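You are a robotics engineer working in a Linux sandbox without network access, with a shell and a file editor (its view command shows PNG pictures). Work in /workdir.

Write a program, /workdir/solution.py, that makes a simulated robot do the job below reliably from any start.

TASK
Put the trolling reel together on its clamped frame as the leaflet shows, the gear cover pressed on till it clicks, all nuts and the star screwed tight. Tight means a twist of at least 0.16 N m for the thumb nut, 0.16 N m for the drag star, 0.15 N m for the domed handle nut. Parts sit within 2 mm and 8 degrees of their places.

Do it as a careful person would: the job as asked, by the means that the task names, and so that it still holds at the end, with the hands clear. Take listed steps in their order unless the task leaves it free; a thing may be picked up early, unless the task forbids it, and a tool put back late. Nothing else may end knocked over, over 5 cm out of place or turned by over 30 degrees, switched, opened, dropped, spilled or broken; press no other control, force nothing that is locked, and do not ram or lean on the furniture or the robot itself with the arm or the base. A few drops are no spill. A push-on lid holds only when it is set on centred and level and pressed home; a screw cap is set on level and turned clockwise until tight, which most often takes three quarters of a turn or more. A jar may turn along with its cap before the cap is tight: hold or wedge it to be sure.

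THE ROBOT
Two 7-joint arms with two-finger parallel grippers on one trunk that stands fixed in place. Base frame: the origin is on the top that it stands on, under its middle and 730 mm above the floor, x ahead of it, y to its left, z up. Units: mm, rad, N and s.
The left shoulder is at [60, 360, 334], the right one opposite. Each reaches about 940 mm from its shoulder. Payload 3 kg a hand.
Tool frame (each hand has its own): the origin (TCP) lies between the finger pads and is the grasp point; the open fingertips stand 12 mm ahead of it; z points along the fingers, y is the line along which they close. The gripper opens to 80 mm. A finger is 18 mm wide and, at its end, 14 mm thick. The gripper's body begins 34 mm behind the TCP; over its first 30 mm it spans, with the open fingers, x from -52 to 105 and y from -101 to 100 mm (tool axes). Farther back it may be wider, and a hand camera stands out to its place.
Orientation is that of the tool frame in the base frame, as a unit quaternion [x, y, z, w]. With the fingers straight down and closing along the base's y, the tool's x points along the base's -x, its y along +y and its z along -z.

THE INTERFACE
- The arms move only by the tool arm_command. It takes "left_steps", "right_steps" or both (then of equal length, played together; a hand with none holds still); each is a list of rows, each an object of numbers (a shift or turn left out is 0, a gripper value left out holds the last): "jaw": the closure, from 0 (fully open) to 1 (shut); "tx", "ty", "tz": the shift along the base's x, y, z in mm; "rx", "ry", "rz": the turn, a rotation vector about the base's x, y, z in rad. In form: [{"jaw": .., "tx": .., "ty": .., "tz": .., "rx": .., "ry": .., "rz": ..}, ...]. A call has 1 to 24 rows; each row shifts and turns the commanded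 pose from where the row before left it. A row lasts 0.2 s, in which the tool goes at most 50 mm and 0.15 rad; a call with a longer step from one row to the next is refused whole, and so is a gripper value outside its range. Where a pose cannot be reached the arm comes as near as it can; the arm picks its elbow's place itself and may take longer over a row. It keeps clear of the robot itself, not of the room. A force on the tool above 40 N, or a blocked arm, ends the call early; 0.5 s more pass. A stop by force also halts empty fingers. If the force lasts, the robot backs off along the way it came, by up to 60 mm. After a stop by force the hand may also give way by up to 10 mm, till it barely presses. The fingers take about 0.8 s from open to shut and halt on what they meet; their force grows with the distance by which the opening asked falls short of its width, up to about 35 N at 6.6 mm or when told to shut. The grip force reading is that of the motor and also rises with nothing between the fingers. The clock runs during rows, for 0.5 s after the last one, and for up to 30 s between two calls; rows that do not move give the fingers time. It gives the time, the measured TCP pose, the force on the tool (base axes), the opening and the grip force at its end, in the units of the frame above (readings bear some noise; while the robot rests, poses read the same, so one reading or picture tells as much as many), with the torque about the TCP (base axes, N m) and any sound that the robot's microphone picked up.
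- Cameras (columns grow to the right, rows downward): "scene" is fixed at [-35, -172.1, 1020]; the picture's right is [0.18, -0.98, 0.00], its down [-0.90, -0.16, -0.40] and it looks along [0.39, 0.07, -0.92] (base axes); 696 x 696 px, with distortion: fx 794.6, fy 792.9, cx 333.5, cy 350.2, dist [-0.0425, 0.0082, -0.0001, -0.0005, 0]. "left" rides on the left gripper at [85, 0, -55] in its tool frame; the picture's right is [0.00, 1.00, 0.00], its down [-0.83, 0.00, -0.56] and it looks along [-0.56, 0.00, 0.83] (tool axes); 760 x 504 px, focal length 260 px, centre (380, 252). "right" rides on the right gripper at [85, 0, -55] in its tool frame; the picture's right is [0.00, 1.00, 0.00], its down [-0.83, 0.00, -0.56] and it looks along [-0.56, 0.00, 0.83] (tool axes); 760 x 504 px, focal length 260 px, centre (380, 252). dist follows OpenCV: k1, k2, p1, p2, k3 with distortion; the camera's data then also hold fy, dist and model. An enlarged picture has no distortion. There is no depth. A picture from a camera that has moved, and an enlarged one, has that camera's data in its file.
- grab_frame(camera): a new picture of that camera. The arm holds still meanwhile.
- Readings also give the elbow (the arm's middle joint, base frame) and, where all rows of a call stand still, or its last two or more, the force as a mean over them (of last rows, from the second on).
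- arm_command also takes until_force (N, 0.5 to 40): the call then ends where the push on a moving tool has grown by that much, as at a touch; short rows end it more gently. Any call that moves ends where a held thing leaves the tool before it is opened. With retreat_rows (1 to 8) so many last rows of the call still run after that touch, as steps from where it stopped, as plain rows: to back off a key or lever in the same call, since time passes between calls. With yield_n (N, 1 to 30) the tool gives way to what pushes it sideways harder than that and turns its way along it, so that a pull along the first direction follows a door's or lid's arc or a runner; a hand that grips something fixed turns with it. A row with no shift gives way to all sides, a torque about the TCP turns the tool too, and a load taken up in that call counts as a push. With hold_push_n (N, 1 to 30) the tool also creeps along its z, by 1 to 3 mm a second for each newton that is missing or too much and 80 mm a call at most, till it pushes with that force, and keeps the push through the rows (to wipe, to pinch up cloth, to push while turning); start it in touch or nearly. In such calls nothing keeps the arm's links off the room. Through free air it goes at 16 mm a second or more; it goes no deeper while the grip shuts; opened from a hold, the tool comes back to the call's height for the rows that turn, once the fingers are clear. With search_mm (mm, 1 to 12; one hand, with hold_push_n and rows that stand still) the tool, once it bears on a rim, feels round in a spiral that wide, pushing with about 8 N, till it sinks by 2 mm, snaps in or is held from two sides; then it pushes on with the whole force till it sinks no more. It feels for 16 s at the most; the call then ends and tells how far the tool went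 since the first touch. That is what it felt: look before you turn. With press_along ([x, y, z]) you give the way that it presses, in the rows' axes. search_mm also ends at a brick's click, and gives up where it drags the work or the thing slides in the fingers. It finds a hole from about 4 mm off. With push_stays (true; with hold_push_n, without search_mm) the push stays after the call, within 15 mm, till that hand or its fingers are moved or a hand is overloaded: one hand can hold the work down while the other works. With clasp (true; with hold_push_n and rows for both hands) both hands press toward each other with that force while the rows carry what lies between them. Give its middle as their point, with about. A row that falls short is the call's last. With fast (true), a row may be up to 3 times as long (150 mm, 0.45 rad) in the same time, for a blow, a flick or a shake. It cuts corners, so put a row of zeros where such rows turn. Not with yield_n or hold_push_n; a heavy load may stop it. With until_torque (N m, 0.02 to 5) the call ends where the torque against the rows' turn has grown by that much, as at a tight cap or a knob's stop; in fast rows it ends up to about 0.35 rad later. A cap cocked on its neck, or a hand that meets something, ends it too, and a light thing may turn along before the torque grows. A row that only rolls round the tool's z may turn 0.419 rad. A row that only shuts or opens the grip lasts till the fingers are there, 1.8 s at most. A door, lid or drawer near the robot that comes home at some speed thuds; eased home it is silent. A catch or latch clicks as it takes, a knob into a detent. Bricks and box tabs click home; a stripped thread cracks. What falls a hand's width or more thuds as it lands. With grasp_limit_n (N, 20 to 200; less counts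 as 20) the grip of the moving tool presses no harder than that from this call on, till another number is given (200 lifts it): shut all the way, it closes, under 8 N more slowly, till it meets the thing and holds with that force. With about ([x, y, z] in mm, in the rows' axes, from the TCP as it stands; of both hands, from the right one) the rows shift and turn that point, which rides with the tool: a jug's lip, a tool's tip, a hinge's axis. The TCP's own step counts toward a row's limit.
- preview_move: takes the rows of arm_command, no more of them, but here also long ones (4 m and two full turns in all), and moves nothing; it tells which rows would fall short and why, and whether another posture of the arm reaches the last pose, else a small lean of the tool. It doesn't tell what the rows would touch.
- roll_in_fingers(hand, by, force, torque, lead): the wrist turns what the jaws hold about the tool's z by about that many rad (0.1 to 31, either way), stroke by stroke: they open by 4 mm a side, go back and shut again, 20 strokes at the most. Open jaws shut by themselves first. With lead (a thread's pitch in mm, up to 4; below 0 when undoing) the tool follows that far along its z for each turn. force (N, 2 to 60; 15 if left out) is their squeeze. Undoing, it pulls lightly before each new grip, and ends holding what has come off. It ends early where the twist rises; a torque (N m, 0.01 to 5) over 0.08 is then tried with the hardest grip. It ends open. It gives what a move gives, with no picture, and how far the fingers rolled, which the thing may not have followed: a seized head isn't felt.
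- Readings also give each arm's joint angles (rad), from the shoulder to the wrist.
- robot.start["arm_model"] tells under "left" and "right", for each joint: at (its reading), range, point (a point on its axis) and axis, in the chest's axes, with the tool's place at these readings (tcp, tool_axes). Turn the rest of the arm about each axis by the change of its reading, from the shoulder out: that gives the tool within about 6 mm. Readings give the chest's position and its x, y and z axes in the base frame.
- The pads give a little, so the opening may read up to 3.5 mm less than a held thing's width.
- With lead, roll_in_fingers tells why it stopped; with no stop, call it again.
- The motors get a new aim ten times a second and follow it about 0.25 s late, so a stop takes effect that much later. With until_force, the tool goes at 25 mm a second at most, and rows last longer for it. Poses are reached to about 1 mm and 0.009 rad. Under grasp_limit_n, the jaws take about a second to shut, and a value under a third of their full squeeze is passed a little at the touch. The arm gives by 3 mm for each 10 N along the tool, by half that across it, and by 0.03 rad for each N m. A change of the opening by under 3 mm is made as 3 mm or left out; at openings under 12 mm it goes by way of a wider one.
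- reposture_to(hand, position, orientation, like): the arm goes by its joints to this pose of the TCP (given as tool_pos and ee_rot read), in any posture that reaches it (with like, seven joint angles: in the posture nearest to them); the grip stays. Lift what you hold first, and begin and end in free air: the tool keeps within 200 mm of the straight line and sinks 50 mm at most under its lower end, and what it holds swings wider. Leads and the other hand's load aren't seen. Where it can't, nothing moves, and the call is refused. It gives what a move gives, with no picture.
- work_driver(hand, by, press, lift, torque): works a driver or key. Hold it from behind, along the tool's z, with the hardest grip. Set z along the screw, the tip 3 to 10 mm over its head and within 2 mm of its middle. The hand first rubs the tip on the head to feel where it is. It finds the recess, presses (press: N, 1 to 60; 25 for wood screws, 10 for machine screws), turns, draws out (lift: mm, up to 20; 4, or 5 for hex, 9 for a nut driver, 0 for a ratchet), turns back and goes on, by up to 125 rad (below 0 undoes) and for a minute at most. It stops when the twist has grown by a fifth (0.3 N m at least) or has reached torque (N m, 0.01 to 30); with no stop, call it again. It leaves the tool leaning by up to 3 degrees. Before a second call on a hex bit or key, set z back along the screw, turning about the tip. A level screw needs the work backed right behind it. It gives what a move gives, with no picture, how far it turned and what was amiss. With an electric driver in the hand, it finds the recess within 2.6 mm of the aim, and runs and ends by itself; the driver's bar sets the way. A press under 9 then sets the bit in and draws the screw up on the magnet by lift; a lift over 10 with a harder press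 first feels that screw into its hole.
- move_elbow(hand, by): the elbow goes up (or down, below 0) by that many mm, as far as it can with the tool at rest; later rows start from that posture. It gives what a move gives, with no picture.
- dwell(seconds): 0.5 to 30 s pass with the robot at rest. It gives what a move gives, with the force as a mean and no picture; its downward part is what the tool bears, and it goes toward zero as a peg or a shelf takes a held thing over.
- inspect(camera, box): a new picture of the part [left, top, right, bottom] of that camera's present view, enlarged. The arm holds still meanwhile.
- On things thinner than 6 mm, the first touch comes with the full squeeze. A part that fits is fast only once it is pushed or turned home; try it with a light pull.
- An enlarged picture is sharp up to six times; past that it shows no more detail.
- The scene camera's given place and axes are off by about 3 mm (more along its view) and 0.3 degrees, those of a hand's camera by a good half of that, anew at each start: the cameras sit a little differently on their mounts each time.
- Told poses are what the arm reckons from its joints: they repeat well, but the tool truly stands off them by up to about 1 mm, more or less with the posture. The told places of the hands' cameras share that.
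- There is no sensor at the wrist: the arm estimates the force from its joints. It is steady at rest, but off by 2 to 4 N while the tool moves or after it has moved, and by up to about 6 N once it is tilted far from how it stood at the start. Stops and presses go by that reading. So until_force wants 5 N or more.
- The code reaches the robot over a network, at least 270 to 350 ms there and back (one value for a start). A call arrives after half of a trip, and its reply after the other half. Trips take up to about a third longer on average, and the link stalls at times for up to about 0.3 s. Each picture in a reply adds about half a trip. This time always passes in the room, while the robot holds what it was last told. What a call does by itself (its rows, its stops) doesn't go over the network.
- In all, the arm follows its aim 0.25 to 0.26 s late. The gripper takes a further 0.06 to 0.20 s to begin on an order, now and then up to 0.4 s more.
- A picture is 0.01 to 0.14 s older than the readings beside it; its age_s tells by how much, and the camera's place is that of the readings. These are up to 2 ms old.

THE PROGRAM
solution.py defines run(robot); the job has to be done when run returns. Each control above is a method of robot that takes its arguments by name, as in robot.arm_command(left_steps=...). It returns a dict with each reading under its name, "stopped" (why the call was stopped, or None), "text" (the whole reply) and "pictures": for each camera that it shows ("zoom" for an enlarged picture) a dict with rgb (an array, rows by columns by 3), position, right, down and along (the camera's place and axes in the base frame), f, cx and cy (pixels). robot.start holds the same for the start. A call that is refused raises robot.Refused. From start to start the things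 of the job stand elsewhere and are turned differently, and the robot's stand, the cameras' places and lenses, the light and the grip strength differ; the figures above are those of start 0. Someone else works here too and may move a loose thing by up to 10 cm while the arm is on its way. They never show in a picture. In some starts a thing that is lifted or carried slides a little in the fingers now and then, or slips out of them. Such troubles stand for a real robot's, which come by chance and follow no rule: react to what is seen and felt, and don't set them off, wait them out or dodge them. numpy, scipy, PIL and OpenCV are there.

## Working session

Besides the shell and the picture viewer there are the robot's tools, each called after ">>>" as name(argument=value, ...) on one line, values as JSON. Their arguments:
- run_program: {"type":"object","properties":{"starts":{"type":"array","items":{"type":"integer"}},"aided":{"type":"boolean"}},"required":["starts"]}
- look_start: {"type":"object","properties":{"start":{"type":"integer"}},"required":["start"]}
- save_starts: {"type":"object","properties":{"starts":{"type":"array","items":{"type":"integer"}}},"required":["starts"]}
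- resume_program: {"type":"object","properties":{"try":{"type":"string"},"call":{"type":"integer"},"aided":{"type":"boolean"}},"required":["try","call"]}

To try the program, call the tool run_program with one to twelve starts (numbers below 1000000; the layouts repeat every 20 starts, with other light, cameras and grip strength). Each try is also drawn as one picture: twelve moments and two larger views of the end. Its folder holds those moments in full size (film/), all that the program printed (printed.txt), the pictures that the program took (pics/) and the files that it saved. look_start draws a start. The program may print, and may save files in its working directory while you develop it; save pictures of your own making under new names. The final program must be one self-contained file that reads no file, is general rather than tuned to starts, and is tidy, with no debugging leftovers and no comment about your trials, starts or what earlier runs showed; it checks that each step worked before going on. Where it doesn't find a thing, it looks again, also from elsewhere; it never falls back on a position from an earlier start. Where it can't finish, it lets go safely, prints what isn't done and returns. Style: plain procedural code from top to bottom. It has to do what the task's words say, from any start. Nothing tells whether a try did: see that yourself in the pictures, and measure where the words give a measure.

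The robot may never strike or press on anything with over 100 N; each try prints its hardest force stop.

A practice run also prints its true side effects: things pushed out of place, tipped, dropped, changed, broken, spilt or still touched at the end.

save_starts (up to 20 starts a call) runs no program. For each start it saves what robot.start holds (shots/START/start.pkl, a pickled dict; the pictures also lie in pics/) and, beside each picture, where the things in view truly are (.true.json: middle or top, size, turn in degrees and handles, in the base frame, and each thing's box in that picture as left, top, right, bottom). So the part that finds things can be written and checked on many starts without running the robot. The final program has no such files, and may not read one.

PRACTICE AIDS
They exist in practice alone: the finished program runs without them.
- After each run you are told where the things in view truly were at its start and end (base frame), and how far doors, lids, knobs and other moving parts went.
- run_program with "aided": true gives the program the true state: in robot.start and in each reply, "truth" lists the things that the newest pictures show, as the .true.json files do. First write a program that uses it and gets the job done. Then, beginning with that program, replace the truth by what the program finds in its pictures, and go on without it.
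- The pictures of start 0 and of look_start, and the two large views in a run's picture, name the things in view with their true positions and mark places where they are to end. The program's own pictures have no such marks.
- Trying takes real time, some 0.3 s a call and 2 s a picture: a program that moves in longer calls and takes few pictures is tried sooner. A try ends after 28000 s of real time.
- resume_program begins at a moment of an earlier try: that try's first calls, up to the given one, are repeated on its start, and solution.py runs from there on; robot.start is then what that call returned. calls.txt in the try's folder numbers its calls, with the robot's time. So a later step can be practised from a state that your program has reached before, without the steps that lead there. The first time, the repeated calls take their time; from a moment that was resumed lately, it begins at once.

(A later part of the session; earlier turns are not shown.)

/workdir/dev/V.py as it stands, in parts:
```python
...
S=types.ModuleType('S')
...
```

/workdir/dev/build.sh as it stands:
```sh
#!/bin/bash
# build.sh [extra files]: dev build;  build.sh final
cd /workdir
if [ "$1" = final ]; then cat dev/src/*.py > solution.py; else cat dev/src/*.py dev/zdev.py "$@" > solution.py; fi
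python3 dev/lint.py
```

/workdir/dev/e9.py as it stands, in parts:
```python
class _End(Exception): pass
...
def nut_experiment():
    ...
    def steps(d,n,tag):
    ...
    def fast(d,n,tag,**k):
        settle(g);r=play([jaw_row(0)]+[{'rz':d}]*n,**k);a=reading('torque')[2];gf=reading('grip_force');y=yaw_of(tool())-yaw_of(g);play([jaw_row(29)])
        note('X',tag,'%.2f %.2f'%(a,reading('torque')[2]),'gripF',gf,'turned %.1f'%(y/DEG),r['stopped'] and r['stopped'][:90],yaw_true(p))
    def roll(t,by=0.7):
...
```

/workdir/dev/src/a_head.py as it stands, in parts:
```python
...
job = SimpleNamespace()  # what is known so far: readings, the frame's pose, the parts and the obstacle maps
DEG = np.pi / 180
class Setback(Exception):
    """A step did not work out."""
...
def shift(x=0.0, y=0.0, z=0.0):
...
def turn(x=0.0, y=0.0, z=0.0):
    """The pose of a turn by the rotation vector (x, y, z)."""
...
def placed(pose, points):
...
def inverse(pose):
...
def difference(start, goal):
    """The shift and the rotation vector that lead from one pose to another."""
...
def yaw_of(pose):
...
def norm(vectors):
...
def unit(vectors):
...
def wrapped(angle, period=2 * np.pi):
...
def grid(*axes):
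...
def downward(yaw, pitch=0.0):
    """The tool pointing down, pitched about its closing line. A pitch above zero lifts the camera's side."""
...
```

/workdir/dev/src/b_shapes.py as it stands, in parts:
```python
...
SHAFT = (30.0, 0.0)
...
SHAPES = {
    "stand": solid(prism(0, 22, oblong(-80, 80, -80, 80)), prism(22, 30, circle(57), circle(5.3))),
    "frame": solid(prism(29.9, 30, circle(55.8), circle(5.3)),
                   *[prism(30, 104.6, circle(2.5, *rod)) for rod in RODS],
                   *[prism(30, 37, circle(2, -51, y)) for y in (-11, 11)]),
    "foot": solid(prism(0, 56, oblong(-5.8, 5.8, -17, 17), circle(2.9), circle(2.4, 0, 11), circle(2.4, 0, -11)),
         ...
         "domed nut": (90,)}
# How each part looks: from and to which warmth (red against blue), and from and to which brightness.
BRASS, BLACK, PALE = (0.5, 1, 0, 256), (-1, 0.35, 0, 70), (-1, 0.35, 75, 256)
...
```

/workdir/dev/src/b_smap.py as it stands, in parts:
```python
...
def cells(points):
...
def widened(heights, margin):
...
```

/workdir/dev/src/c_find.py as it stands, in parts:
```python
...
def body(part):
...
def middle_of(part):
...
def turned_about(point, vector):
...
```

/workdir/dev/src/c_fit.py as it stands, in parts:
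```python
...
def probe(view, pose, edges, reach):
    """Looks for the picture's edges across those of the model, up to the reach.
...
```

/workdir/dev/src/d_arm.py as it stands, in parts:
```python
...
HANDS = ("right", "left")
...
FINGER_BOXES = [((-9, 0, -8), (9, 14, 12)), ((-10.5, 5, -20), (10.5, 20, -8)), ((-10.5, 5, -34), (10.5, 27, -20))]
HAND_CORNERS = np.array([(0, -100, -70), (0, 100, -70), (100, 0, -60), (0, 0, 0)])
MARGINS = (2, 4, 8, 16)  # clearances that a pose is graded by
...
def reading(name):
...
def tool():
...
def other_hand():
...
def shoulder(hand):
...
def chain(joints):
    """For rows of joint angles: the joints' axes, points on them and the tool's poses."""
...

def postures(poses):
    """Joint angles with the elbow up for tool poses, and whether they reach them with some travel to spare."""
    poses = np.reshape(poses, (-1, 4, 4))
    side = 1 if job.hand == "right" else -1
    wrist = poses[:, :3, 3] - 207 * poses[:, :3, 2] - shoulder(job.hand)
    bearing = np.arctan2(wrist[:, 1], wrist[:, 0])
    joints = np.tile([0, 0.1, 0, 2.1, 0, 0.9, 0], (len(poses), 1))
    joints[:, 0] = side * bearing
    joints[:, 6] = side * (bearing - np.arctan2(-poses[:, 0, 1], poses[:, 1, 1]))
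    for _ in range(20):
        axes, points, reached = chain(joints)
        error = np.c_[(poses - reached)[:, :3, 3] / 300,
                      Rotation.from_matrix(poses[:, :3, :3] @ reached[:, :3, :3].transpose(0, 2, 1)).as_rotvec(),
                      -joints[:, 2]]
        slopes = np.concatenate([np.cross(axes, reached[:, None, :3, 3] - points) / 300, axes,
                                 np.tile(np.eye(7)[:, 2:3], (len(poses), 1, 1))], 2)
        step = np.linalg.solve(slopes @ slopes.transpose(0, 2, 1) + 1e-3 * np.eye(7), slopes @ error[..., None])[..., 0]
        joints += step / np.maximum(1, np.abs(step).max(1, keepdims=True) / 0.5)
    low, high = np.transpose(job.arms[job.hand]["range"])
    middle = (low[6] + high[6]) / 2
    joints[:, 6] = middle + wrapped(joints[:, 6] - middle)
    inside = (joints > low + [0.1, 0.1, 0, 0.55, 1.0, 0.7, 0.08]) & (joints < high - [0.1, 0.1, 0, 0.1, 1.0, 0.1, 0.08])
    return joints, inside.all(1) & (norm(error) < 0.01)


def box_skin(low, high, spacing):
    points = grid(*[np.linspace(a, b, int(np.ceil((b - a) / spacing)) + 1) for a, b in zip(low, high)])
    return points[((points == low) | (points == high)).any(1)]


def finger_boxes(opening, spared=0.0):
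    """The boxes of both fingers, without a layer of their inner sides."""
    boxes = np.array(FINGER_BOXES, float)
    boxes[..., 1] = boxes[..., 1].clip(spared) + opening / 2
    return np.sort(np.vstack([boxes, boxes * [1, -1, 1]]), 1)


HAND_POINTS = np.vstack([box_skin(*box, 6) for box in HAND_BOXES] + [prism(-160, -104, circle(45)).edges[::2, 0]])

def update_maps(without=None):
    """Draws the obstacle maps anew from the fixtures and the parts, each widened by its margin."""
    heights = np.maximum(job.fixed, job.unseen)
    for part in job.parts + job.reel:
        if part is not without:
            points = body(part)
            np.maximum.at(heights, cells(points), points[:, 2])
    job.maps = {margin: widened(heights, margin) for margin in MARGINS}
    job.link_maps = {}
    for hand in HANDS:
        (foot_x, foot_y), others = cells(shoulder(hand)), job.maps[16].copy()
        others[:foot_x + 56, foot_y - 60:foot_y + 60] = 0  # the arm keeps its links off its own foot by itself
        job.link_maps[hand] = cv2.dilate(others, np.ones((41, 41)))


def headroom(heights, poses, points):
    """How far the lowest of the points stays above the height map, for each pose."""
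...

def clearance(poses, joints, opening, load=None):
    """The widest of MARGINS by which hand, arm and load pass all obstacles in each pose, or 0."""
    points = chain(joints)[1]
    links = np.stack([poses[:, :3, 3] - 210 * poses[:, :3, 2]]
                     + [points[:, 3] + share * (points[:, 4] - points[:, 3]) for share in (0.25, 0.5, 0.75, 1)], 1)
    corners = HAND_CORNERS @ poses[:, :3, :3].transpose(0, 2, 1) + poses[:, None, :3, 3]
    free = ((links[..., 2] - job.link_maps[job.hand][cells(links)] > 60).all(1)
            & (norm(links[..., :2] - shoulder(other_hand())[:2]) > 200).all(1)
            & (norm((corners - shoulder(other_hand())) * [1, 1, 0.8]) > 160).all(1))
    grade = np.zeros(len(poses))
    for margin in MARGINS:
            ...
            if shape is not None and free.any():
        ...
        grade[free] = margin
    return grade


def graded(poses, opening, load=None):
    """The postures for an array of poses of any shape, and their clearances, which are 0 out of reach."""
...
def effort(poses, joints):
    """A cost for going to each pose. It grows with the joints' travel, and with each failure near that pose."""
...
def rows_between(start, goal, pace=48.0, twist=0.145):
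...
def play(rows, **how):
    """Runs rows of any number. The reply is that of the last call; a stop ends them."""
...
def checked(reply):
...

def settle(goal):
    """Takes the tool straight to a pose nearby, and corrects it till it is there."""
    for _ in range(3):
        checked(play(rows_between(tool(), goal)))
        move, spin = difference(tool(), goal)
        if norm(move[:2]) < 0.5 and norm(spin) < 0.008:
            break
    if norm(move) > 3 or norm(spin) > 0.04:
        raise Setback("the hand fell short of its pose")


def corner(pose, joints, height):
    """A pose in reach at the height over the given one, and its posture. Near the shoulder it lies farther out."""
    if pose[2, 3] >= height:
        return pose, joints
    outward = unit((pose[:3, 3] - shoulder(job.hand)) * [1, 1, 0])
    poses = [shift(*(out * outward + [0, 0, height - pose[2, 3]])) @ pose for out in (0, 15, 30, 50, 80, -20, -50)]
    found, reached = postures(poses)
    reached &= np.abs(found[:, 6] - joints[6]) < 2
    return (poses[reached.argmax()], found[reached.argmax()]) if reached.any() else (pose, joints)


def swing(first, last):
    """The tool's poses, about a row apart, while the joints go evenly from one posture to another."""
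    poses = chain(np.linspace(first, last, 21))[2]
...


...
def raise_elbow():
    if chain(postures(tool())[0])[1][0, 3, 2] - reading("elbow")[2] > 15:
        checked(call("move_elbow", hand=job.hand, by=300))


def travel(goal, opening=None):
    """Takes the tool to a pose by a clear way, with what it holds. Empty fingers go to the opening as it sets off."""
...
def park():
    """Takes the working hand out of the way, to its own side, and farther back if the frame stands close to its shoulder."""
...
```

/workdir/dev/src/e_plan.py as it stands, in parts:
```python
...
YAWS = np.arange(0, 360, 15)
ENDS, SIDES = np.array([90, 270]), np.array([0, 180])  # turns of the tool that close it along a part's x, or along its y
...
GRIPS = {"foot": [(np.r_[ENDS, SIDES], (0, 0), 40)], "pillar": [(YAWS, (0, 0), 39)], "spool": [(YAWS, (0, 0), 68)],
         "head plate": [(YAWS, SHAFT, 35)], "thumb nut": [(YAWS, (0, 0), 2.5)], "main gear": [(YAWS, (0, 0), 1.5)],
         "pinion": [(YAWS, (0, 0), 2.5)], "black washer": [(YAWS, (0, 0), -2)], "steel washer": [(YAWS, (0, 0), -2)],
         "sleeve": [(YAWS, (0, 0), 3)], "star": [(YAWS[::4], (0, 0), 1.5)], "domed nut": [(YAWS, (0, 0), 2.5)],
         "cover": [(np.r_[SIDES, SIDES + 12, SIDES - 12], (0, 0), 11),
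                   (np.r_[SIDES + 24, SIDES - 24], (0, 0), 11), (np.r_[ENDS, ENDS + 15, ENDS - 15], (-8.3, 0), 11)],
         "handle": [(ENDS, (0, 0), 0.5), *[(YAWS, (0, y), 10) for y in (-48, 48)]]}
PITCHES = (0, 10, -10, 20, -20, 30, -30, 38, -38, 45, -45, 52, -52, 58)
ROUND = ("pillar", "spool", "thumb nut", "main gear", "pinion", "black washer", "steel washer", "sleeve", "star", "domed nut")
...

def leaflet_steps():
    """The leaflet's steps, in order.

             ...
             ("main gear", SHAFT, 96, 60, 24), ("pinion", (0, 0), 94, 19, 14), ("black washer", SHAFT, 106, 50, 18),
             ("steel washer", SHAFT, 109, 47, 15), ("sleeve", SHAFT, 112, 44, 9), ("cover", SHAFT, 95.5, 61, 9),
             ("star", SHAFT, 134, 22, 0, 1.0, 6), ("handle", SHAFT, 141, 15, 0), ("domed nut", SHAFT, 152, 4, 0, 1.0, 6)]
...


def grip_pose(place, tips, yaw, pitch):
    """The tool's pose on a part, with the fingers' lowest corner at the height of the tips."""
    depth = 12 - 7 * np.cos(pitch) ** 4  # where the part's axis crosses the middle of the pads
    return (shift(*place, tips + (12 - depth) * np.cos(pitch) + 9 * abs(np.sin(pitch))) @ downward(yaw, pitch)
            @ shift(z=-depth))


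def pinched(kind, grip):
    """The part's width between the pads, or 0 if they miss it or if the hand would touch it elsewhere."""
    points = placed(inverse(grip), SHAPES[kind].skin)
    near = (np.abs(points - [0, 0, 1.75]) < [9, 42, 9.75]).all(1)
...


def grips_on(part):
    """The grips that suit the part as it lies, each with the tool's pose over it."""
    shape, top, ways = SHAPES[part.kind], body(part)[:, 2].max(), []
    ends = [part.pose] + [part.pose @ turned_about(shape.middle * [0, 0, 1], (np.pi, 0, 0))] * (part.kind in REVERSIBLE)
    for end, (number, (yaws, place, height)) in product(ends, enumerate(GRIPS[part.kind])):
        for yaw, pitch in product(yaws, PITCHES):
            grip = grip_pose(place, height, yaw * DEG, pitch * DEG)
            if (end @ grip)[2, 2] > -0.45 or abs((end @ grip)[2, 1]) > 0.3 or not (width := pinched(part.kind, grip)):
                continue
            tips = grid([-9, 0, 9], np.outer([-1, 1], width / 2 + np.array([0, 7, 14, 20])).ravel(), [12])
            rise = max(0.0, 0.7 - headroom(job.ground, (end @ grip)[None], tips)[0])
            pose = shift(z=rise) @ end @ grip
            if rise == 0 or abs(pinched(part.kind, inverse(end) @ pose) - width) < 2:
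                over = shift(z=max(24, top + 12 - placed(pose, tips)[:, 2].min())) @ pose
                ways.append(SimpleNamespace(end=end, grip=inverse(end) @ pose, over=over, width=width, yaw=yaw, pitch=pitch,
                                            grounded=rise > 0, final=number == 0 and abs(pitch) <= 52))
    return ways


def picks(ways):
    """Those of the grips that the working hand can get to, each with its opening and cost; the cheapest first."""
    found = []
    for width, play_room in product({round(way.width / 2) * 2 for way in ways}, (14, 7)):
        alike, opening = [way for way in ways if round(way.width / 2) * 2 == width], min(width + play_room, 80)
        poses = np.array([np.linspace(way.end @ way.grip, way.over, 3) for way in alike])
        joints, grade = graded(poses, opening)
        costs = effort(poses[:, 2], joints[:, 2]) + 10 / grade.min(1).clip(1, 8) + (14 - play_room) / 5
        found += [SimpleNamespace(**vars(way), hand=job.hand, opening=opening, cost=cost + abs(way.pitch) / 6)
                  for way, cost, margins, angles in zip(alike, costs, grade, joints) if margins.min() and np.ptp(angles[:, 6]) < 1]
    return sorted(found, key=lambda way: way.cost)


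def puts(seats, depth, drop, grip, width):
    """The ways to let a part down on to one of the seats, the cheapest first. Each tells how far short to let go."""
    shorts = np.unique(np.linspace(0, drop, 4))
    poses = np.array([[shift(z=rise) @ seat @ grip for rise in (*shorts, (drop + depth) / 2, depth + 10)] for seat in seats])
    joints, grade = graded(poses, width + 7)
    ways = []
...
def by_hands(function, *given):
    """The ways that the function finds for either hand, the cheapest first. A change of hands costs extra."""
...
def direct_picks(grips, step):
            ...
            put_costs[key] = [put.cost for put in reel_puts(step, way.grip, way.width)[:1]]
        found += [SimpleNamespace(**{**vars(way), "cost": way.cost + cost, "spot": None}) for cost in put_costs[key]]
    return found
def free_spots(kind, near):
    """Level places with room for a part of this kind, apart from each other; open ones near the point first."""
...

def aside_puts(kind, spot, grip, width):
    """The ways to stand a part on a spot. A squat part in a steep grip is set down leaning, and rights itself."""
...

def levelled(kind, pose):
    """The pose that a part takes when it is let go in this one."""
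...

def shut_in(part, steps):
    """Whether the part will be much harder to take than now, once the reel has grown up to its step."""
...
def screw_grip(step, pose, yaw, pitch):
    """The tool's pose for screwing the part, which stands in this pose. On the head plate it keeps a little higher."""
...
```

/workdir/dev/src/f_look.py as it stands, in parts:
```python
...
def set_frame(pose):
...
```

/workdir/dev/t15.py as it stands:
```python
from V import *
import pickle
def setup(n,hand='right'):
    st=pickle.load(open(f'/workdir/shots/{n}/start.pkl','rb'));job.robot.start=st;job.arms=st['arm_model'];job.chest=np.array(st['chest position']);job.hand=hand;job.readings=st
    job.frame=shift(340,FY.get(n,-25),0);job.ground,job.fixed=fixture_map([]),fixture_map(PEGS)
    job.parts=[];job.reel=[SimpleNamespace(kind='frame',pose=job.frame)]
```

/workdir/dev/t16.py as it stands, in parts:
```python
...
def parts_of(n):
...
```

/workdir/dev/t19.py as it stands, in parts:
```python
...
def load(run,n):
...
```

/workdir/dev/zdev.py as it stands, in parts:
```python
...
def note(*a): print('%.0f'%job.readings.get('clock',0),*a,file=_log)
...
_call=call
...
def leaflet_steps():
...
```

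```bash
cd /workdir; cp -r dev/src dev/src_ctx3; python3 - <<'E'
def sub(f,a,b,n=1):
    p='dev/src/'+f;s=open(p).read();assert s.count(a)>=1,(f,a[:50]);assert n==0 or s.count(a)==n,(f,a[:50],s.count(a));open(p,'w').write(s.replace(a,b))
def between(f,a,b,new):
    p='dev/src/'+f;s=open(p).read();i=s.index(a);j=s.index(b,i) if b else len(s);open(p,'w').write(s[:i]+new+s[j:])
open('dev/ed.py','w').write('''def sub(f,a,b,n=1):
    p='/workdir/dev/src/'+f;s=open(p).read();assert s.count(a)>=1,(f,a[:50]);assert n==0 or s.count(a)==n,(f,a[:50],s.count(a));open(p,'w').write(s.replace(a,b))
def between(f,a,b,new):
    p='/workdir/dev/src/'+f;s=open(p).read();i=s.index(a);j=s.index(b,i) if b else len(s);open(p,'w').write(s[:i]+new+s[j:])
''')
# ---- arm
between('d_arm.py','def finger_boxes','HAND_POINTS =','''def finger_boxes(opening, spared=0.0):
    """The boxes of both fingers, without a layer of their inner sides. A pair of openings gives all that they sweep."""
    boxes = np.array(FINGER_BOXES, float)
    boxes[..., 1] = boxes[..., 1].clip(spared) + np.divide(opening, 2)
    return np.sort(np.vstack([boxes, boxes * [1, -1, 1]]), 1)


''')
sub('d_arm.py','''    heights = np.maximum(job.fixed, job.unseen)
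    for part in job.parts + job.reel:
        if part is not without:
            points = body(part)
            np.maximum.at(heights, cells(points), points[:, 2])
    job.maps = {margin: widened(heights, margin) for margin in MARGINS}
''','''    job.heights = job.fixed.copy()
    for part in job.parts + job.reel:
        if part is not without:
            points = body(part)
            np.maximum.at(job.heights, cells(points), points[:, 2])
    job.maps = {margin: widened(np.maximum(job.heights, job.unseen), margin) for margin in MARGINS}
''')
between('d_arm.py','def settle','def swing','''def settle(goal):
    """Takes the tool straight to a pose nearby, and corrects it till it is there."""
    for share in (1, 0.6, 0.5):
        checked(play([{key: share * value for key, value in row.items()} for row in rows_between(tool(), goal)]))
        move, spin = difference(tool(), goal)
        if norm(move[:2]) < 0.6 and norm(spin) < 0.009:
            break
    if norm(move) > 3 or norm(spin) > 0.04:
        raise Setback("the hand fell short of its pose")


def corner(pose, joints, height):
    """A clear pose at the height over the given one, and its posture. Near a shoulder it lies farther out."""
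    if pose[2, 3] >= height:
        return pose, joints
    own, other = [unit((pose[:3, 3] - shoulder(hand)) * [1, 1, 0]) for hand in (job.hand, other_hand())]
    asides = [out * way for out in (0, 15, 30, 50, 80) for way in (own, other, -own, unit(own + other))]
    poses = np.array([shift(*(aside + [0, 0, height - pose[2, 3]])) @ pose for aside in asides])
    found, reached = postures(poses)
    reached &= (np.abs(found[:, 6] - joints[6]) < 2) & arm_clear(poses, found)
    return (poses[reached.argmax()], found[reached.argmax()]) if reached.any() else (pose, joints)


''')
between('d_arm.py','def clearance','    grade = np.zeros(len(poses))','''def arm_clear(poses, joints):
    """In which of the poses the arm's links pass all obstacles, and the hand keeps away from the other shoulder."""
    points = chain(joints)[1]
    links = np.stack([poses[:, :3, 3] - 210 * poses[:, :3, 2]]
                     + [points[:, 3] + share * (points[:, 4] - points[:, 3]) for share in (0.25, 0.5, 0.75, 1)], 1)
    corners = HAND_CORNERS @ poses[:, :3, :3].transpose(0, 2, 1) + poses[:, None, :3, 3]
    return ((links[..., 2] - job.link_maps[job.hand][cells(links)] > 60).all(1)
            & (norm(links[..., :2] - shoulder(other_hand())[:2]) > 200).all(1)
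            & (norm((corners - shoulder(other_hand())) * [1, 1, 0.8]) > 160).all(1))


def clearance(poses, joints, opening, load=None):
    """The widest of MARGINS by which hand, arm and load pass all obstacles in each pose, or 0."""
    free = arm_clear(poses, joints)
''')
sub('d_arm.py','reading("elbow")[2] > 15','reading("elbow")[2] > 30')
# ---- plan
sub('e_plan.py','''"cover": [(np.r_[SIDES, SIDES + 12, SIDES - 12], (0, 0), 11),
                   (np.r_[SIDES + 24, SIDES - 24], (0, 0), 11), (np.r_[ENDS, ENDS + 15, ENDS - 15], (-8.3, 0), 11)],''','''"cover": [(np.r_[SIDES, SIDES + 12, SIDES - 12], (0, 0), 15),
                   (np.r_[SIDES + 24, SIDES - 24], (0, 0), 11), (np.r_[ENDS, ENDS + 15, ENDS - 15], (-8.3, 0), 11)],''')
sub('e_plan.py','("cover", SHAFT, 95.5, 61, 9)','("cover", SHAFT, 95.5, 61, 4)')
between('e_plan.py','PITCHES = (','def leaflet_steps','''PITCHES = (0, 10, -10, 20, -20, 30, -30, 38, -38, 45, -45, 52, -52, 58, 75, -75, 90, -90, 105, -105, -125, -132, 160, -160, 180)
ROUND = ("pillar", "spool", "thumb nut", "main gear", "pinion", "black washer", "steel washer", "sleeve", "star", "domed nut")
LEAST_PITCH, MOST_LEAN = -18, 24  # at a lower pitch the camera meets the table; a part set down with more lean may fall over


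''')
between('e_plan.py','def grip_pose','def pinched','''def grip_pose(place, tips, yaw, pitch):
    """The tool's pose on a part. From above, the fingers' lowest corner is at the height of the tips."""
    if abs(pitch) > 60 * DEG:
        return shift(*place, tips + 7) @ downward(yaw, pitch) @ shift(z=-8)
    depth = 12 - 7 * np.cos(pitch) ** 4  # where the part's axis crosses the middle of the pads
    return (shift(*place, tips + (12 - depth) * np.cos(pitch) + 9 * abs(np.sin(pitch))) @ downward(yaw, pitch)
            @ shift(z=-depth))


''')
between('e_plan.py','def grips_on','def puts','''def grips_on(part):
    """The grips that suit the part as it lies, each with the tool's pose over it."""
    shape, top, ways = SHAPES[part.kind], body(part)[:, 2].max(), []
    ground = np.where(job.heights < middle_of(part)[2], job.heights, job.ground)
    ends = [part.pose] + [part.pose @ turned_about(shape.middle * [0, 0, 1], (np.pi, 0, 0))] * (part.kind in REVERSIBLE)
    for end, (number, (yaws, place, height)) in product(ends, enumerate(GRIPS[part.kind])):
        for yaw, pitch in product(yaws, PITCHES[:14] if abs(end[2, 2]) > 0.7 and part.kind in REVERSIBLE or end[2, 2] > 0.7 else PITCHES):
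            grip = grip_pose(place, height, yaw * DEG, pitch * DEG)
            if (end @ grip)[2, 2] > -0.45 or abs((end @ grip)[2, 1]) > 0.3 or not (width := pinched(part.kind, grip)):
                continue
            tips = grid([-9, 0, 9], np.outer([-1, 1], width / 2 + np.array([0, 7, 14, 20])).ravel(), [12])
            rise = max(0.0, 0.7 - headroom(ground, (end @ grip)[None], tips)[0])
            pose = shift(z=rise) @ end @ grip
            if rise == 0 or abs(pinched(part.kind, inverse(end) @ pose) - width) < 2:
                over = shift(z=max(24, top + 12 - placed(pose, tips)[:, 2].min())) @ pose
                ways.append(SimpleNamespace(end=end, grip=inverse(end) @ pose, over=over, width=width, yaw=yaw, pitch=pitch,
                                            rise=rise, final=number == 0 and abs(pitch) <= 52))
    return ways


def picks(ways):
    """Those of the grips that the working hand can get to, each with its opening and cost; the cheapest first."""
    found = []
    for width, play_room in product({round(way.width / 2) * 2 for way in ways}, (14, 7)):
        alike, opening = [way for way in ways if round(way.width / 2) * 2 == width], min(width + play_room, 80)
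        poses = np.array([np.linspace(way.end @ way.grip, way.over, 3) for way in alike])
        joints, grade = graded(poses, (width, opening))
        costs = effort(poses[:, 2], joints[:, 2]) + 10 / grade.min(1).clip(1, 8) + (14 - play_room) / 5
        costs += [10 * np.arccos(-way.over[2, 2].clip(-1, 1)) + 10 * abs(way.over[2, 1]) + way.rise / 3 for way in alike]
        found += [SimpleNamespace(**vars(way), hand=job.hand, opening=opening, cost=cost)
                  for way, cost, margins, angles in zip(alike, costs, grade, joints) if margins.min() and np.ptp(angles[:, 6]) < 1]
    return sorted(found, key=lambda way: way.cost)


''')
sub('e_plan.py','graded(poses, width + 7)','graded(poses, (width, width + 7))')
sub('e_plan.py','''"cost": way.cost + cost, "spot": None}''','''"cost": way.cost + cost + abs(way.pitch) / 20, "spot": None}''')
between('e_plan.py','def aside_puts','def shut_in','''def tipping(pitch, rest):
    """How far to turn a part about the closing line to set it down upright (0), on its side (90) or upside down (180).

    The part is held at the pitch. In a steep grip it is set down leaning, and rights itself. None if that is too much.
    """
    tip = min((rest, -rest), key=lambda tip: abs(wrapped(pitch + tip - 20, 360)))
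    held = wrapped(pitch + tip, 360)
    return tip + max(LEAST_PITCH - held, 0) if LEAST_PITCH - MOST_LEAN <= held <= 58 else None


def aside_puts(kind, spot, grip, width, tip):
    """The ways to set a part down on a spot, turned by the tip about the closing line. Tall parts are stood straight."""
    shape = SHAPES[kind]
    pose = turn(*(0 if kind in TALL and abs(tip) < 45 else tip * DEG) * grip[:3, 1]) @ shift(*-shape.middle)
    pose[2, 3] -= placed(pose, shape.skin)[:, 2].min()
    return puts([shift(*spot) @ turn(z=yaw * DEG) @ pose for yaw in YAWS], 25, 0, grip, width)


def at_rest(kind, pose):
    """The pose that a part takes when it is let go in this one."""
    shape, axis = SHAPES[kind], pose[:3, 2]
    righted = unit(axis * ([0, 0, 1] if abs(axis[2]) > 0.7 else [1, 1, 0]))
    level = turned_about(placed(pose, shape.middle), unit(np.cross(axis, righted)) * np.arccos(min(axis @ righted, 1))) @ pose
    return shift(z=placed(pose, shape.skin)[:, 2].min() - placed(level, shape.skin)[:, 2].min()) @ level


def aside_picks(grips, part, step, rest):
    """The best pick to set the part down in that rest, at a spot from which it can go on to the reel or to a better rest."""
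    ways = picks([way for way in grips if tipping(way.pitch, rest) is not None])
    ways = sorted({(way.pitch, way.final): way for way in reversed(ways)}.values(), key=lambda way: way.cost)
    for spot, way in product(free_spots(part.kind, part.pose[:3, 3])[:8], ways[:3]):
        found = []
        for put in aside_puts(part.kind, spot, way.grip, way.width, tipping(way.pitch, rest))[:1 if part.kind in ROUND and not rest else 24:3]:
            later = grips_on(SimpleNamespace(kind=part.kind, pose=at_rest(part.kind, put.seat)))
            onward = (by_hands(picks, [grip for grip in later if tipping(grip.pitch, rest - 90) is not None]) if rest
                      else by_hands(direct_picks, later, step))
            found += [SimpleNamespace(**{**vars(way), "cost": way.cost + put.cost + then.cost, "spot": put.seat}) for then in onward[:1]]
            if len(found) > 2:
                break
        if found:
            return found
    return []


def plan_for(part, step, aside):
    """The best way to take the part: for the reel if that can be done, or else to set it down elsewhere, as upright as may be."""
    update_maps(without=part)
    grips = grips_on(part)
    ways = [] if aside else by_hands(direct_picks, grips, step)
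    for rest in (0, 90, 180)[:1 + round(np.arccos(max(way.end[2, 2] for way in grips).clip(-1, 1)) / (90 * DEG))] if grips else ():
        ways = ways or by_hands(aside_picks, grips, part, step, rest)
    update_maps()
    return ways[0] if ways else None


''')
sub('b_shapes.py','''# How each part looks''','''TALL = ("foot", "pillar")
REVERSIBLE = ("foot", "pillar", "pinion", "sleeve", "main gear", "black washer", "steel washer", "star")  # alike at both ends
# How each part looks''')
E
sed -i 's/levelled(/at_rest(/g' dev/t16.py dev/src/g_job.py; sed -i 's/job.reel=\[SimpleNamespace(kind=.frame.,pose=job.frame)\]/&;update_maps()/' dev/t15.py
export OMP_NUM_THREADS=1; (python3 dev/t16.py 0 6 9 > /tmp/a.txt 2>&1 & python3 dev/t16.py 11 16 19 > /tmp/b.txt 2>&1; wait); cat /tmp/a.txt /tmp/b.txt
```

```text
0 102s EARLY cover(468,-7) r10>(152,143); thumb nut(86,41): NONE;
6 90s foot(196,-369): NONE; spool(450,-730): r20/8; NOSTROKE thumb nut stroke l -10 130; stroke r -20 70; pinion(233,-492): r45/26>(390,-235) l-10/10; steel washer(262,-238): l-20/11; cover(107,-528): r38/17>(408,-623) r-10/7; stroke r 10 120; handle(232,-769): r0/11>(410,-635) r-20/8; stroke r 10 145;
9 92s thumb nut(379,251)T: l-52/21;
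11 103s foot(484,237)T: NONE; sleeve(221,-8): r30/10; cover(108,-27): r-20/10;
16 90s sleeve(348,-115)T: l-38/16; cover(167,13): r38/12; handle(219,-246): l0/6>(410,-235) l0/3;
19 85s sleeve(176,-288)T: l-52/18;
```

```bash
cd /workdir; cat > dev/t23.py <<'E'
from t16 import *
import collections
def why(n,kind,near,upto=None):
    setup(n,'right');job.parts=parts_of(n);steps=leaflet_steps()
    for s in steps[:upto or 0]:
        job.reel.append(SimpleNamespace(kind=s.kind,pose=s.seat))
    p=min([q for q in job.parts if q.kind==kind],key=lambda q:norm(q.centre[:2]-near))
    job.parts=[q for q in job.parts if q is p or q.kind not in [s.kind for s in steps[:upto or 0]]]
    update_maps(without=p);G=grips_on(p);print(n,kind,p.centre,'axis',p.pose[:3,2],'x',p.pose[:3,0],len(G),'grips; near:',[(q.kind,q.centre[:2]) for q in job.parts if q is not p and norm(q.centre-p.centre)<130])
    for job.hand in HANDS:
        c=collections.defaultdict(list)
        for w in G:
            P=np.array([w.end@w.grip,w.over]);J,R=postures(P)
            op=(w.width,min(80,w.width+7));f=np.vstack([box_skin(*b,4) for b in finger_boxes(op,3.5)])
            r='reach' if not R.all() else 'arm' if not arm_clear(P,J).all() else 'fing' if headroom(job.maps[2],P,f).min()<-.6 else 'hand' if headroom(job.maps[2],P,HAND_POINTS).min()<2 else 'OK'
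            c[r].append((int(w.pitch),int(yaw_of(w.over)/DEG)))
        print(' ',job.hand,{k:(len(v),sorted(set(a for a,b in v)) if k!='OK' else v[:12]) for k,v in c.items()})
    return p,G
if __name__=='__main__':
    why(0,'thumb nut',(86,41),5);why(6,'foot',(196,-369));why(11,'foot',(484,237))
E
export OMP_NUM_THREADS=1; cd dev; python3 t23.py
```

```text
0 thumb nut [86. 41.  7.] axis [0. 0. 1.] x [-0.21  0.98  0.  ] 222 grips; near: [('handle', array([134., -25.]))]
  right {'reach': (87, [-52, -45, -38, -30, -20, -10, 0, 10, 20, 30, 38, 45, 52, 58]), 'arm': (59, [-52, -45, -38, 20, 30, 38, 45, 52, 58]), 'fing': (2, [10]), 'hand': (72, [-52, -45, -38, -30, -20, -10, 10, 20, 30, 38, 45, 52, 58]), 'OK': (2, [(52, 42), (52, 56)])}
  left {'fing': (36, [-52, -45, -38, -30, -20, -10, 10, 20, 30, 38, 45, 52, 58]), 'reach': (74, [-52, -45, -38, -30, -20, -10, 0, 10, 20, 30, 38, 45, 52, 58]), 'arm': (73, [-52, -45, -38, -30, -20, -10, 10, 20, 30, 38, 45, 52, 58]), 'hand': (39, [-52, -45, -38, -30, -20, -10, 10, 20, 30, 38, 45, 52, 58])}
6 foot [ 196. -369.   28.] axis [0. 0. 1.] x [ 0.19 -0.98  0.  ] 56 grips; near: [('thumb nut', array([ 238., -299.]))]
  right {'reach': (53, [-52, -45, -38, -30, -20, -10, 0, 10, 20, 30, 38, 45, 52, 58]), 'hand': (3, [-52, 52, 58])}
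  left {'arm': (25, [-20, -10, 0, 10, 20, 30, 38, 45, 52, 58]), 'reach': (24, [-52, -45, -38, -30, -20, 20, 30, 38, 45, 52, 58]), 'hand': (7, [-52, -45, -38, -30, 45, 52, 58])}
11 foot [484. 237.  11.] axis [-0.19  0.98  0.01] x [-0.    0.01 -1.  ] 26 grips; near: [('pillar', array([415., 165.])), ('pinion', array([473., 147.]))]
  right {'reach': (12, [-90, -52, -45, -38, -30, 30, 38, 45, 52, 58, 75, 90]), 'OK': (2, [(-75, 101), (-90, 101)]), 'arm': (4, [-38, -30, 30, 38]), 'fing': (4, [-52, -45, 45, 52]), 'hand': (4, [-75, 58, 75, 90])}
  left {'fing': (8, [-52, -45, -38, -30, 30, 38, 45, 52]), 'hand': (8, [-90, -75, -52, -45, 45, 52, 58, 75]), 'OK': (2, [(-75, 101), (90, -78)]), 'reach': (4, [-90, 58, 75, 90]), 'arm': (4, [-38, -30, 30, 38])}
```

```bash
cd /workdir/dev; cat > t24.py <<'E'
from t23 import *
setup(6,'right');steps=leaflet_steps()
for s in steps[:5]: job.reel.append(SimpleNamespace(kind=s.kind,pose=s.seat))
update_maps();step=steps[5]
f=np.vstack([box_skin(*b,4) for b in finger_boxes(29,5.5)])
for job.hand in HANDS:
  for pitch in (0,10,15,20,25,30,38,45,-20,-25,-30,-38):
    s=''
    for yaw in range(0,360,5):
        P=np.array([screw_grip(step,shift(z=r)@step.seat,yaw*DEG,pitch*DEG) for r in(-5,20)]);J,R=postures(P)
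        s+='.' if not R.all() else 'a' if not arm_clear(P,J).all() else 'f' if headroom(job.maps[4],P,f).min()<-.6 else 'H' if headroom(job.maps[2],P,HAND_POINTS).min()<2 else 'h' if headroom(job.maps[4],P,HAND_POINTS).min()<4 else '#'
    print(job.hand[0],'%3d'%pitch,s)
p,G=why(11,'foot',(484,237));job.hand='left';step=leaflet_steps()[0]
W=picks([w for w in G if tipping(w.pitch,90) is not None]);print([(w.pitch,w.yaw,round(w.cost),round(w.rise,1),tipping(w.pitch,90)) for w in W])
for spot in free_spots('foot',p.pose[:3,3])[:3]:
    U=aside_puts('foot',spot,W[0].grip,W[0].width,tipping(W[0].pitch,90));print(spot,len(U))
    for u in U[:24:6]:
        q=SimpleNamespace(kind='foot',pose=at_rest('foot',u.seat));L=grips_on(q);print('  ',q.pose[:3,2],q.pose[:3,0],len(L),[(w.pitch,w.hand) for w in by_hands(picks,L)][:10])
E
export OMP_NUM_THREADS=1; python3 t24.py
```

```text
r   0 ........................................................................
r  10 ........................................................................
r  15 ........................................................................
r  20 ........................................................................
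r  25 H................................................................h##HHHH
r  30 HHHHH#h.....................................................HHHHHHh#HHHH
r  38 HHHHHHHHHHH.............................................HHHHHHHHHHHHHHHH
r  45 HHHHHHHHHHHHH........................................###HHHHHHHHHHHHHHHH
r -20 ........................................................................
r -25 .............................h###HHHH...................................
r -30 ........................HHHHHHh##HHHHHHH##h.............................
r -38 ....................HHHHHHHHHHHHHHHHHHHHHHHHHHH.........................
l   0 ........................................................................
l  10 ........##.......HHHHh#aaaaaaaaaaaa.....................................
l  15 .......###h.......HHH##aaaaaaaaaaaaa....................................
l  20 .......##hHH......HHh##aaaaaaaaaaaaaa...................................
l  25 ......#hhHHHH......H##aaaaaaaaaaaaaaa...................................
l  30 ......hHHHHHHH......##aaaaaaaaaaaaaaa...................................
l  38 ......HHHHHHHHHHH.......aaaaaaaaaaaaa...................................
l  45 ......HHHHHHHHHHaaa.....aaaaaaaaaaaaa...................................
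l -20 a..........................................##hHHHHHHHHHHh##aaaaaaaaaaaaa
l -25 a.........................................#hhHHHHHHHHHHH##aaaaaaaaaaaaaa
l -30 a.........................................hHHHHHHHHHHHH###aaaaaaaaaaaaaa
l -38 a.........................................HHHHHHHHHHHaaa....aaaaaaaaaaaa
11 foot [484. 237.  11.] axis [-0.19  0.98  0.01] x [-0.    0.01 -1.  ] 26 grips; near: [('pillar', array([415., 165.])), ('pinion', array([473., 147.]))]
  right {'reach': (12, [-90, -52, -45, -38, -30, 30, 38, 45, 52, 58, 75, 90]), 'OK': (2, [(-75, 101), (-90, 101)]), 'arm': (4, [-38, -30, 30, 38]), 'fing': (4, [-52, -45, 45, 52]), 'hand': (4, [-75, 58, 75, 90])}
  left {'fing': (8, [-52, -45, -38, -30, 30, 38, 45, 52]), 'hand': (8, [-90, -75, -52, -45, 45, 52, 58, 75]), 'OK': (2, [(-75, 101), (90, -78)]), 'reach': (4, [-90, 58, 75, 90]), 'arm': (4, [-38, -30, 30, 38])}
[(90, np.int64(180), 3, 0.0, -90), (90, np.int64(180), 4, 0.0, -90), (-75, np.int64(0), 6, np.float64(0.9), 90), (-75, np.int64(0), 7, np.float64(0.9), 90)]
[ 150. -175.   -0.] 15
   [0.26 0.97 0.  ] [-0.  0. -1.] 26 [(90, 'left'), (90, 'left')]
   [-0.97  0.26  0.  ] [-0. -0. -1.] 26 [(-90, 'left'), (90, 'left'), (-90, 'left'), (90, 'left'), (-90, 'left'), (90, 'left'), (-90, 'left'), (90, 'left'), (-75, 'left'), (75, 'left')]
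   [0.5  0.87 0.  ] [-0.  0. -1.] 26 [(90, 'left'), (90, 'left'), (-75, 'left'), (-75, 'left'), (75, 'left'), (75, 'left')]
[470.   5.  -0.] 3
   [-0.87  0.5   0.  ] [-0. -0. -1.] 26 [(90, 'left'), (90, 'right'), (90, 'left'), (90, 'right')]
[ 250. -275.    8.] 15
   [0. 1. 0.] [-0.  0. -1.] 26 [(90, 'left'), (-90, 'left'), (-90, 'left'), (90, 'left'), (90, 'left'), (-90, 'left'), (-90, 'left'), (75, 'left'), (90, 'left'), (75, 'left')]
   [ 0.97 -0.26  0.  ] [ 0.  0. -1.] 26 [(-90, 'left'), (90, 'left'), (-90, 'left'), (90, 'left'), (-75, 'left'), (75, 'left'), (-75, 'left'), (75, 'left'), (-52, 'left'), (-52, 'right')]
   [0.87 0.5  0.  ] [-0.  0. -1.] 26 [(-90, 'left'), (90, 'left'), (-90, 'left'), (90, 'left'), (-75, 'left'), (75, 'left'), (-75, 'left'), (75, 'left'), (-52, 'left'), (-52, 'right')]
```

```bash
cd /workdir; cat > dev/e10.py <<'E'

def run(robot):
    vars(job).update(robot=robot, readings=robot.start, arms=robot.start["arm_model"], chest=np.array(robot.start["chest position"]),
                     hand=HANDS[0], held=None, aim=np.eye(4), frame=shift(340,-425), parts=[], reel=[], failures=[], mistakes=[], surveys=0, stale=False,
                     mounts={hand: np.eye(4) for hand in HANDS}, biases={hand: np.zeros(3) for hand in HANDS},unseen=105)
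    set_frame(job.frame)
    job.hand='left';park();job.hand='right';park();note('X right',reading('joint angles'),reading('elbow'))
    job.hand='left';data=[]
    step=leaflet_steps()[5]
    def ok(goal):
        a=tool();mid=shift(z=100)@goal
        t=_call('preview_move',left_steps=[rows_between(a,mid,4000,4)[0],rows_between(mid,goal,4000,4)[0]])['text']
        J=postures(goal)[0][0];data.append((goal,J,t))
        return '#' if 'fall short' not in t else 'o' if 'other arm' in t else 'b' if 'body' in t else '.'
    for start,pitches,yaws in (((110,20),(5,10,15,20,25,30,38),range(70,200,5)),((290,-20),(-10,-15,-20,-25,-30),range(250,380,5))):
        travel(shift(30,60,130)@screw_grip(step,step.seat,start[0]*DEG,start[1]*DEG))
        for pitch in pitches:
            note('X %3d'%pitch,yaws[0],''.join(ok(screw_grip(step,step.seat,y*DEG,pitch*DEG)) for y in yaws))
    _pk.dump(data,open('probe.pkl','wb'))
E
dev/build.sh dev/e10.py
```

```text
(no output)
```

>>> run_program(starts=[6])

```text
start 6: the program crashed; ended at 17 s after 6 calls; force stops 0; side effects: none; picture: runs/026_start6/film.png
truly, at the start (base frame, mm): reel pillar middle [415.0, -300.0, 36.0], turned -90.0 degrees; reel pillar middle [415.0, -235.0, 36.0], turned -90.0 degrees; reel foot middle [196.0, -369.0, 28.0], turned -169.0 degrees; wound reel spool middle [450.0, -730.0, 56.0], turned -90.0 degrees; reel head plate middle [444.0, -564.0, 43.0], turned -87.0 degrees; small pinion middle [233.0, -492.0, 7.0], turned 178.0 degrees; main gear middle [330.0, -747.0, 19.0], turned -90.0 degrees; black drag washer middle [350.0, -300.0, 19.0], turned -90.0 degrees; steel washer middle [262.0, -238.0, 9.0], turned -96.0 degrees; white spacer sleeve middle [149.0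, -638.0, 8.0], turned -161.0 degrees; reel handle middle [232.0, -769.0, 23.0], turned 134.0 degrees; thumb nut middle [238.0, -299.0, 15.0], turned -28.0 degrees; thumb nut middle [459.0, -259.0, 15.0], turned -43.0 degrees; thumb nut middle [496.0, -166.0, 7.0], turned -173.0 degrees; gear cover middle [107.0, -528.0, 12.0], turned 82.0 degrees; drag star middle [330.0, -660.0, 19.0], turned -90.0 degrees
truly, at the end (base frame, mm): reel pillar middle [415.0, -300.0, 36.0], turned -90.0 degrees; reel pillar middle [415.0, -235.0, 36.0], turned -90.0 degrees; reel foot middle [196.0, -369.0, 28.0], turned -169.0 degrees; wound reel spool middle [450.0, -730.0, 56.0], turned -90.0 degrees; reel head plate middle [444.0, -564.0, 43.0], turned -87.0 degrees; small pinion middle [233.0, -492.0, 7.0], turned 178.0 degrees; main gear middle [330.0, -747.0, 19.0], turned -90.0 degrees; black drag washer middle [350.0, -300.0, 19.0], turned -90.0 degrees; steel washer middle [262.0, -238.0, 9.0], turned -96.0 degrees; reel handle middle [232.0, -769.0, 23.0], turned 134.0 degrees; thumb nut middle [238.0, -299.0, 15.0], turned -28.0 degrees; thumb nut middle [459.0, -259.0, 15.0], turned -43.0 degrees; thumb nut middle [496.0, -166.0, 7.0], turned -173.0 degrees; gear cover middle [107.0, -528.0, 12.0], turned 82.0 degrees; drag star middle [330.0, -660.0, 19.0], turned -90.0 degrees; domed handle nut middle [208.0, -443.0, 9.0], turned -19.0 degrees
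Traceback (most recent call last):
  File "solution.py", line 1657, in run
    travel(shift(30,60,130)@screw_grip(step,step.seat,start[0]*DEG,start[1]*DEG))
    ~~~~~~^^^^^^^^^^^^^^^^^^^^^^^^^^^^^^^^^^^^^^^^^^^^^^^^^^^^^^^^^^^^^^^^^^^^^^^
  File "solution.py", line 836, in travel
    poses = route(start, goal, opening or reading("grip_width"), load)
  File "solution.py", line 824, in route
    raise Setback("there is no clear way for the hand")
<run_path>.Setback: there is no clear way for the hand
```

```bash
cd /workdir; grep -E "^[0-9]+ X|PREV" runs/026_start6/log.txt | cut -c1-150; cat runs/026_start6/printed.txt | tail -5
```

```text
17 X right [-1.8  0.1 -0.3  1.8  0.   1.2 -0. ] [  15.1 -479.   635.1]
  File "solution.py", line 836, in travel
    poses = route(start, goal, opening or reading("grip_width"), load)
  File "solution.py", line 824, in route
    raise Setback("there is no clear way for the hand")
<run_path>.Setback: there is no clear way for the hand
```

```bash
cd /workdir; python3 - <<'E'
s=open('dev/e10.py').read()
s=s.replace("travel(shift(30,60,130)@screw_grip(step,step.seat,start[0]*DEG,start[1]*DEG))","globals()['arm_clear']=lambda p,j:np.ones(len(p),bool)\n        try: travel(shift(30,110,140)@screw_grip(step,step.seat,start[0]*DEG,start[1]*DEG))\n        except Setback as e: note('X',e)")
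open('dev/e10.py','w').write(s)
E
dev/build.sh dev/e10.py
```

```text
(no output)
```

>>> run_program(starts=[6], aided=true)

```text
start 6: the program ran to its end; ended at 166 s after 324 calls; force stops 0; side effects: none; picture: runs/027_start6/film.png
truly, at the start (base frame, mm): reel pillar middle [415.0, -300.0, 36.0], turned -90.0 degrees; reel pillar middle [415.0, -235.0, 36.0], turned -90.0 degrees; reel foot middle [196.0, -369.0, 28.0], turned -169.0 degrees; wound reel spool middle [450.0, -730.0, 56.0], turned -90.0 degrees; reel head plate middle [444.0, -564.0, 43.0], turned -87.0 degrees; small pinion middle [233.0, -492.0, 7.0], turned 178.0 degrees; main gear middle [330.0, -747.0, 19.0], turned -90.0 degrees; black drag washer middle [350.0, -300.0, 19.0], turned -90.0 degrees; steel washer middle [262.0, -238.0, 9.0], turned -96.0 degrees; white spacer sleeve middle [149.0, -638.0, 8.0], turned -161.0 degrees; reel handle middle [232.0, -769.0, 23.0], turned 134.0 degrees; thumb nut middle [238.0, -299.0, 15.0], turned -28.0 degrees; thumb nut middle [459.0, -259.0, 15.0], turned -43.0 degrees; thumb nut middle [496.0, -166.0, 7.0], turned -173.0 degrees; gear cover middle [107.0, -528.0, 12.0], turned 82.0 degrees; drag star middle [330.0, -660.0, 19.0], turned -90.0 degrees
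truly, at the end (base frame, mm): reel foot middle [196.0, -369.0, 28.0], turned -169.0 degrees; wound reel spool middle [450.0, -730.0, 56.0], turned -90.0 degrees; reel head plate middle [444.0, -564.0, 43.0], turned -87.0 degrees; small pinion middle [233.0, -492.0, 7.0], turned 178.0 degrees; main gear middle [330.0, -747.0, 19.0], turned -90.0 degrees; reel handle middle [232.0, -769.0, 23.0], turned 134.0 degrees; thumb nut middle [238.0, -299.0, 15.0], turned -28.0 degrees; thumb nut middle [459.0, -259.0, 15.0], turned -43.0 degrees; thumb nut middle [496.0, -166.0, 7.0], turned -173.0 degrees; gear cover middle [107.0, -528.0, 12.0], turned 82.0 degrees; drag star middle [330.0, -660.0, 19.0], turned -90.0 degrees; domed handle nut middle [208.0, -443.0, 9.0], turned -19.0 degrees; thin green lead middle [315.0, -99.0, 19.0]; green lead boot middle [226.0, -99.0, 21.0], turned 0.0 degrees; red spark plug lead middle [358.0, -37.0, 20.0]; leaflet middle [624.0, -495.0, 133.0], turned -90.0 degrees
```

```bash
cd /workdir; grep -E "^[0-9]+ X|PREV" runs/027_start6/log.txt | cut -c1-150; cat runs/027_start6/printed.txt | tail -5
```

```text
17 X right [-1.8  0.1 -0.3  1.8  0.   1.2 -0. ] [  15.1 -479.   635.1]
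28 X   5 70 oooooooooooooooooooooooooo
28 X  10 70 oooooooooooooooooooooooooo
28 X  15 70 #ooooooooooooooooooooooooo
28 X  20 70 ##oooooooooooooooooooooooo
28 X  25 70 ###ooooooooooooooooooooooo
28 X  30 70 ####oooooooooooooooooooooo
28 X  38 70 #####ooooooooooooooooooooo
112 X -10 250 oooooooooooooooooooooooooo
112 X -15 250 #ooooooooooooooooooooooooo
112 X -20 250 ##oooooooooooooooooooooooo
112 X -25 250 ###ooooooooooooooooooooooo
112 X -30 250 ###ooooooooooooooooooooooo
```

```bash
cd /workdir/dev; cat > t24.py <<'E'
from t23 import *
setup(6,'right');steps=leaflet_steps();print(np.array(job.arms['right']['range']).T)
import V
src=open('src/d_arm.py').read();i=src.index('def postures');j=src.index('def box_skin')
exec(src[i:j].replace('0.55, 1.0','0.3, 1.0').replace('[0.1, 0.1, 0, 0.1, 1.0','[0.1, 0.1, 0, 0.04, 1.0'),V.S.__dict__);postures=V.S.postures
for s in steps[:5]: job.reel.append(SimpleNamespace(kind=s.kind,pose=s.seat))
update_maps();step=steps[5]
f=np.vstack([box_skin(*b,4) for b in finger_boxes(29,5.5)])
for job.hand,pp in (('right',(15,20,25,30,45,-20,-25,-30)),('left',(0,5,10,15,20,25,-10,-15,-20,-25))):
  for pitch in pp:
    s='';q=[]
    for yaw in range(0,360,5):
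        P=np.array([screw_grip(step,shift(z=r)@step.seat,yaw*DEG,pitch*DEG) for r in(-5,20)]);J,R=postures(P)
        s+='.' if not R.all() else 'a' if not arm_clear(P,J).all() else 'f' if headroom(job.maps[4],P,f).min()<-.6 else 'H' if headroom(job.maps[2],P,HAND_POINTS).min()<2 else 'h' if headroom(job.maps[4],P,HAND_POINTS).min()<4 else '#'
        if s[-1]=='#': q.append(J[0,3])
    print(job.hand[0],'%3d'%pitch,s,'%.2f %.2f'%(min(q),max(q)) if q else '')
D=pickle.load(open('/workdir/runs/027_start6/probe.pkl','rb'));job.hand='left'
import re
for g,J,t in D:
    m=re.findall(r'short by ([0-9.]+)',t);P=chain(J[None])[1][0]
    if not m or float(m[-1])<12 and len(m)==1: print('%4.0f %4.0f'%(yaw_of(g)/DEG,np.arcsin(g[2,0])/DEG),m,'d5 %.0f d7 %.0f'%(norm(P[4,:2]-[60,-360]),norm((g[:3,3]-210*g[:3,2])[:2]-[60,-360])),end=' | ')
E
export OMP_NUM_THREADS=1; python3 t24.py
```

```text
[[-2.86 -1.73 -2.86  0.1  -2.86 -0.58 -3.65]
 [ 2.86  1.73  2.86  3.04  2.86  3.12  2.08]]
r  15 ........................................................................ 
r  20 h.................................................................###hh# 2.99 2.99
r  25 HHHHH##....................................................HHHHHhh##HHHH 2.93 2.98
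r  30 HHHHH#hHHH..............................................HHHHHHHHHHh#HHHH 2.86 2.92
r  45 HHHHHHHHHHHHHHH.....................................####HHHHHHHHHHHHHHHH 2.87 2.96
r -20 .............................####HHHH................................... 2.99 3.00
r -25 .......................HHHHHhh###HHHHHHH###h............................ 2.93 2.98
r -30 ....................HHHHHHHHHHh##HHHHHHH##hHH........................... 2.86 2.92
l   0 ........................................................................ 
l   5 .................HHHHH##aaaaaaaaaaa..................................... 0.75 0.76
l  10 ......####.......HHHHh#aaaaaaaaaaaaaa................................... 0.42 0.99
l  15 ......####h.......HHH##aaaaaaaaaaaaaaa.................................. 0.53 1.15
l  20 ......###hHH......HHh##aaaaaaaaaaaaaaa.................................. 0.64 1.26
l  25 .....##hhHHHH......H##aaaaaaaaaaaaaaaa.................................. 0.42 1.35
l -10 a.........................................#####hhHHHHHHHHh#aaaaaaaaaaaaa 0.43 0.99
l -15 aa........................................####hHHHHHHHHHH##aaaaaaaaaaaaa 0.54 1.14
l -20 aa.......................................####hHHHHHHHHHHh##aaaaaaaaaaaaa 0.52 1.26
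l -25 aa.......................................##hhHHHHHHHHHHH##aaaaaaaaaaaaaa 0.43 1.35
  70   15 [] d5 220 d7 248 |   70   20 [] d5 222 d7 254 |   75   20 [] d5 219 d7 248 |   70   25 [] d5 223 d7 261 |   75   25 [] d5 219 d7 254 |   80   25 [] d5 215 d7 246 |   70   30 [] d5 223 d7 269 |   75   30 [] d5 217 d7 260 |   80   30 [] d5 212 d7 252 |   85   30 [] d5 208 d7 242 |   70   38 [] d5 221 d7 282 |   75   38 [] d5 212 d7 272 |   80   38 [] d5 202 d7 261 |   85   38 [] d5 194 d7 251 |   90   38 [] d5 188 d7 239 | -110  -15 [] d5 220 d7 248 | -110  -20 [] d5 222 d7 254 | -105  -20 [] d5 219 d7 248 | -110  -25 [] d5 223 d7 261 | -105  -25 [] d5 219 d7 254 | -100  -25 [] d5 215 d7 246 | -110  -30 [] d5 223 d7 269 | -105  -30 [] d5 217 d7 260 | -100  -30 [] d5 212 d7 252 | 
```

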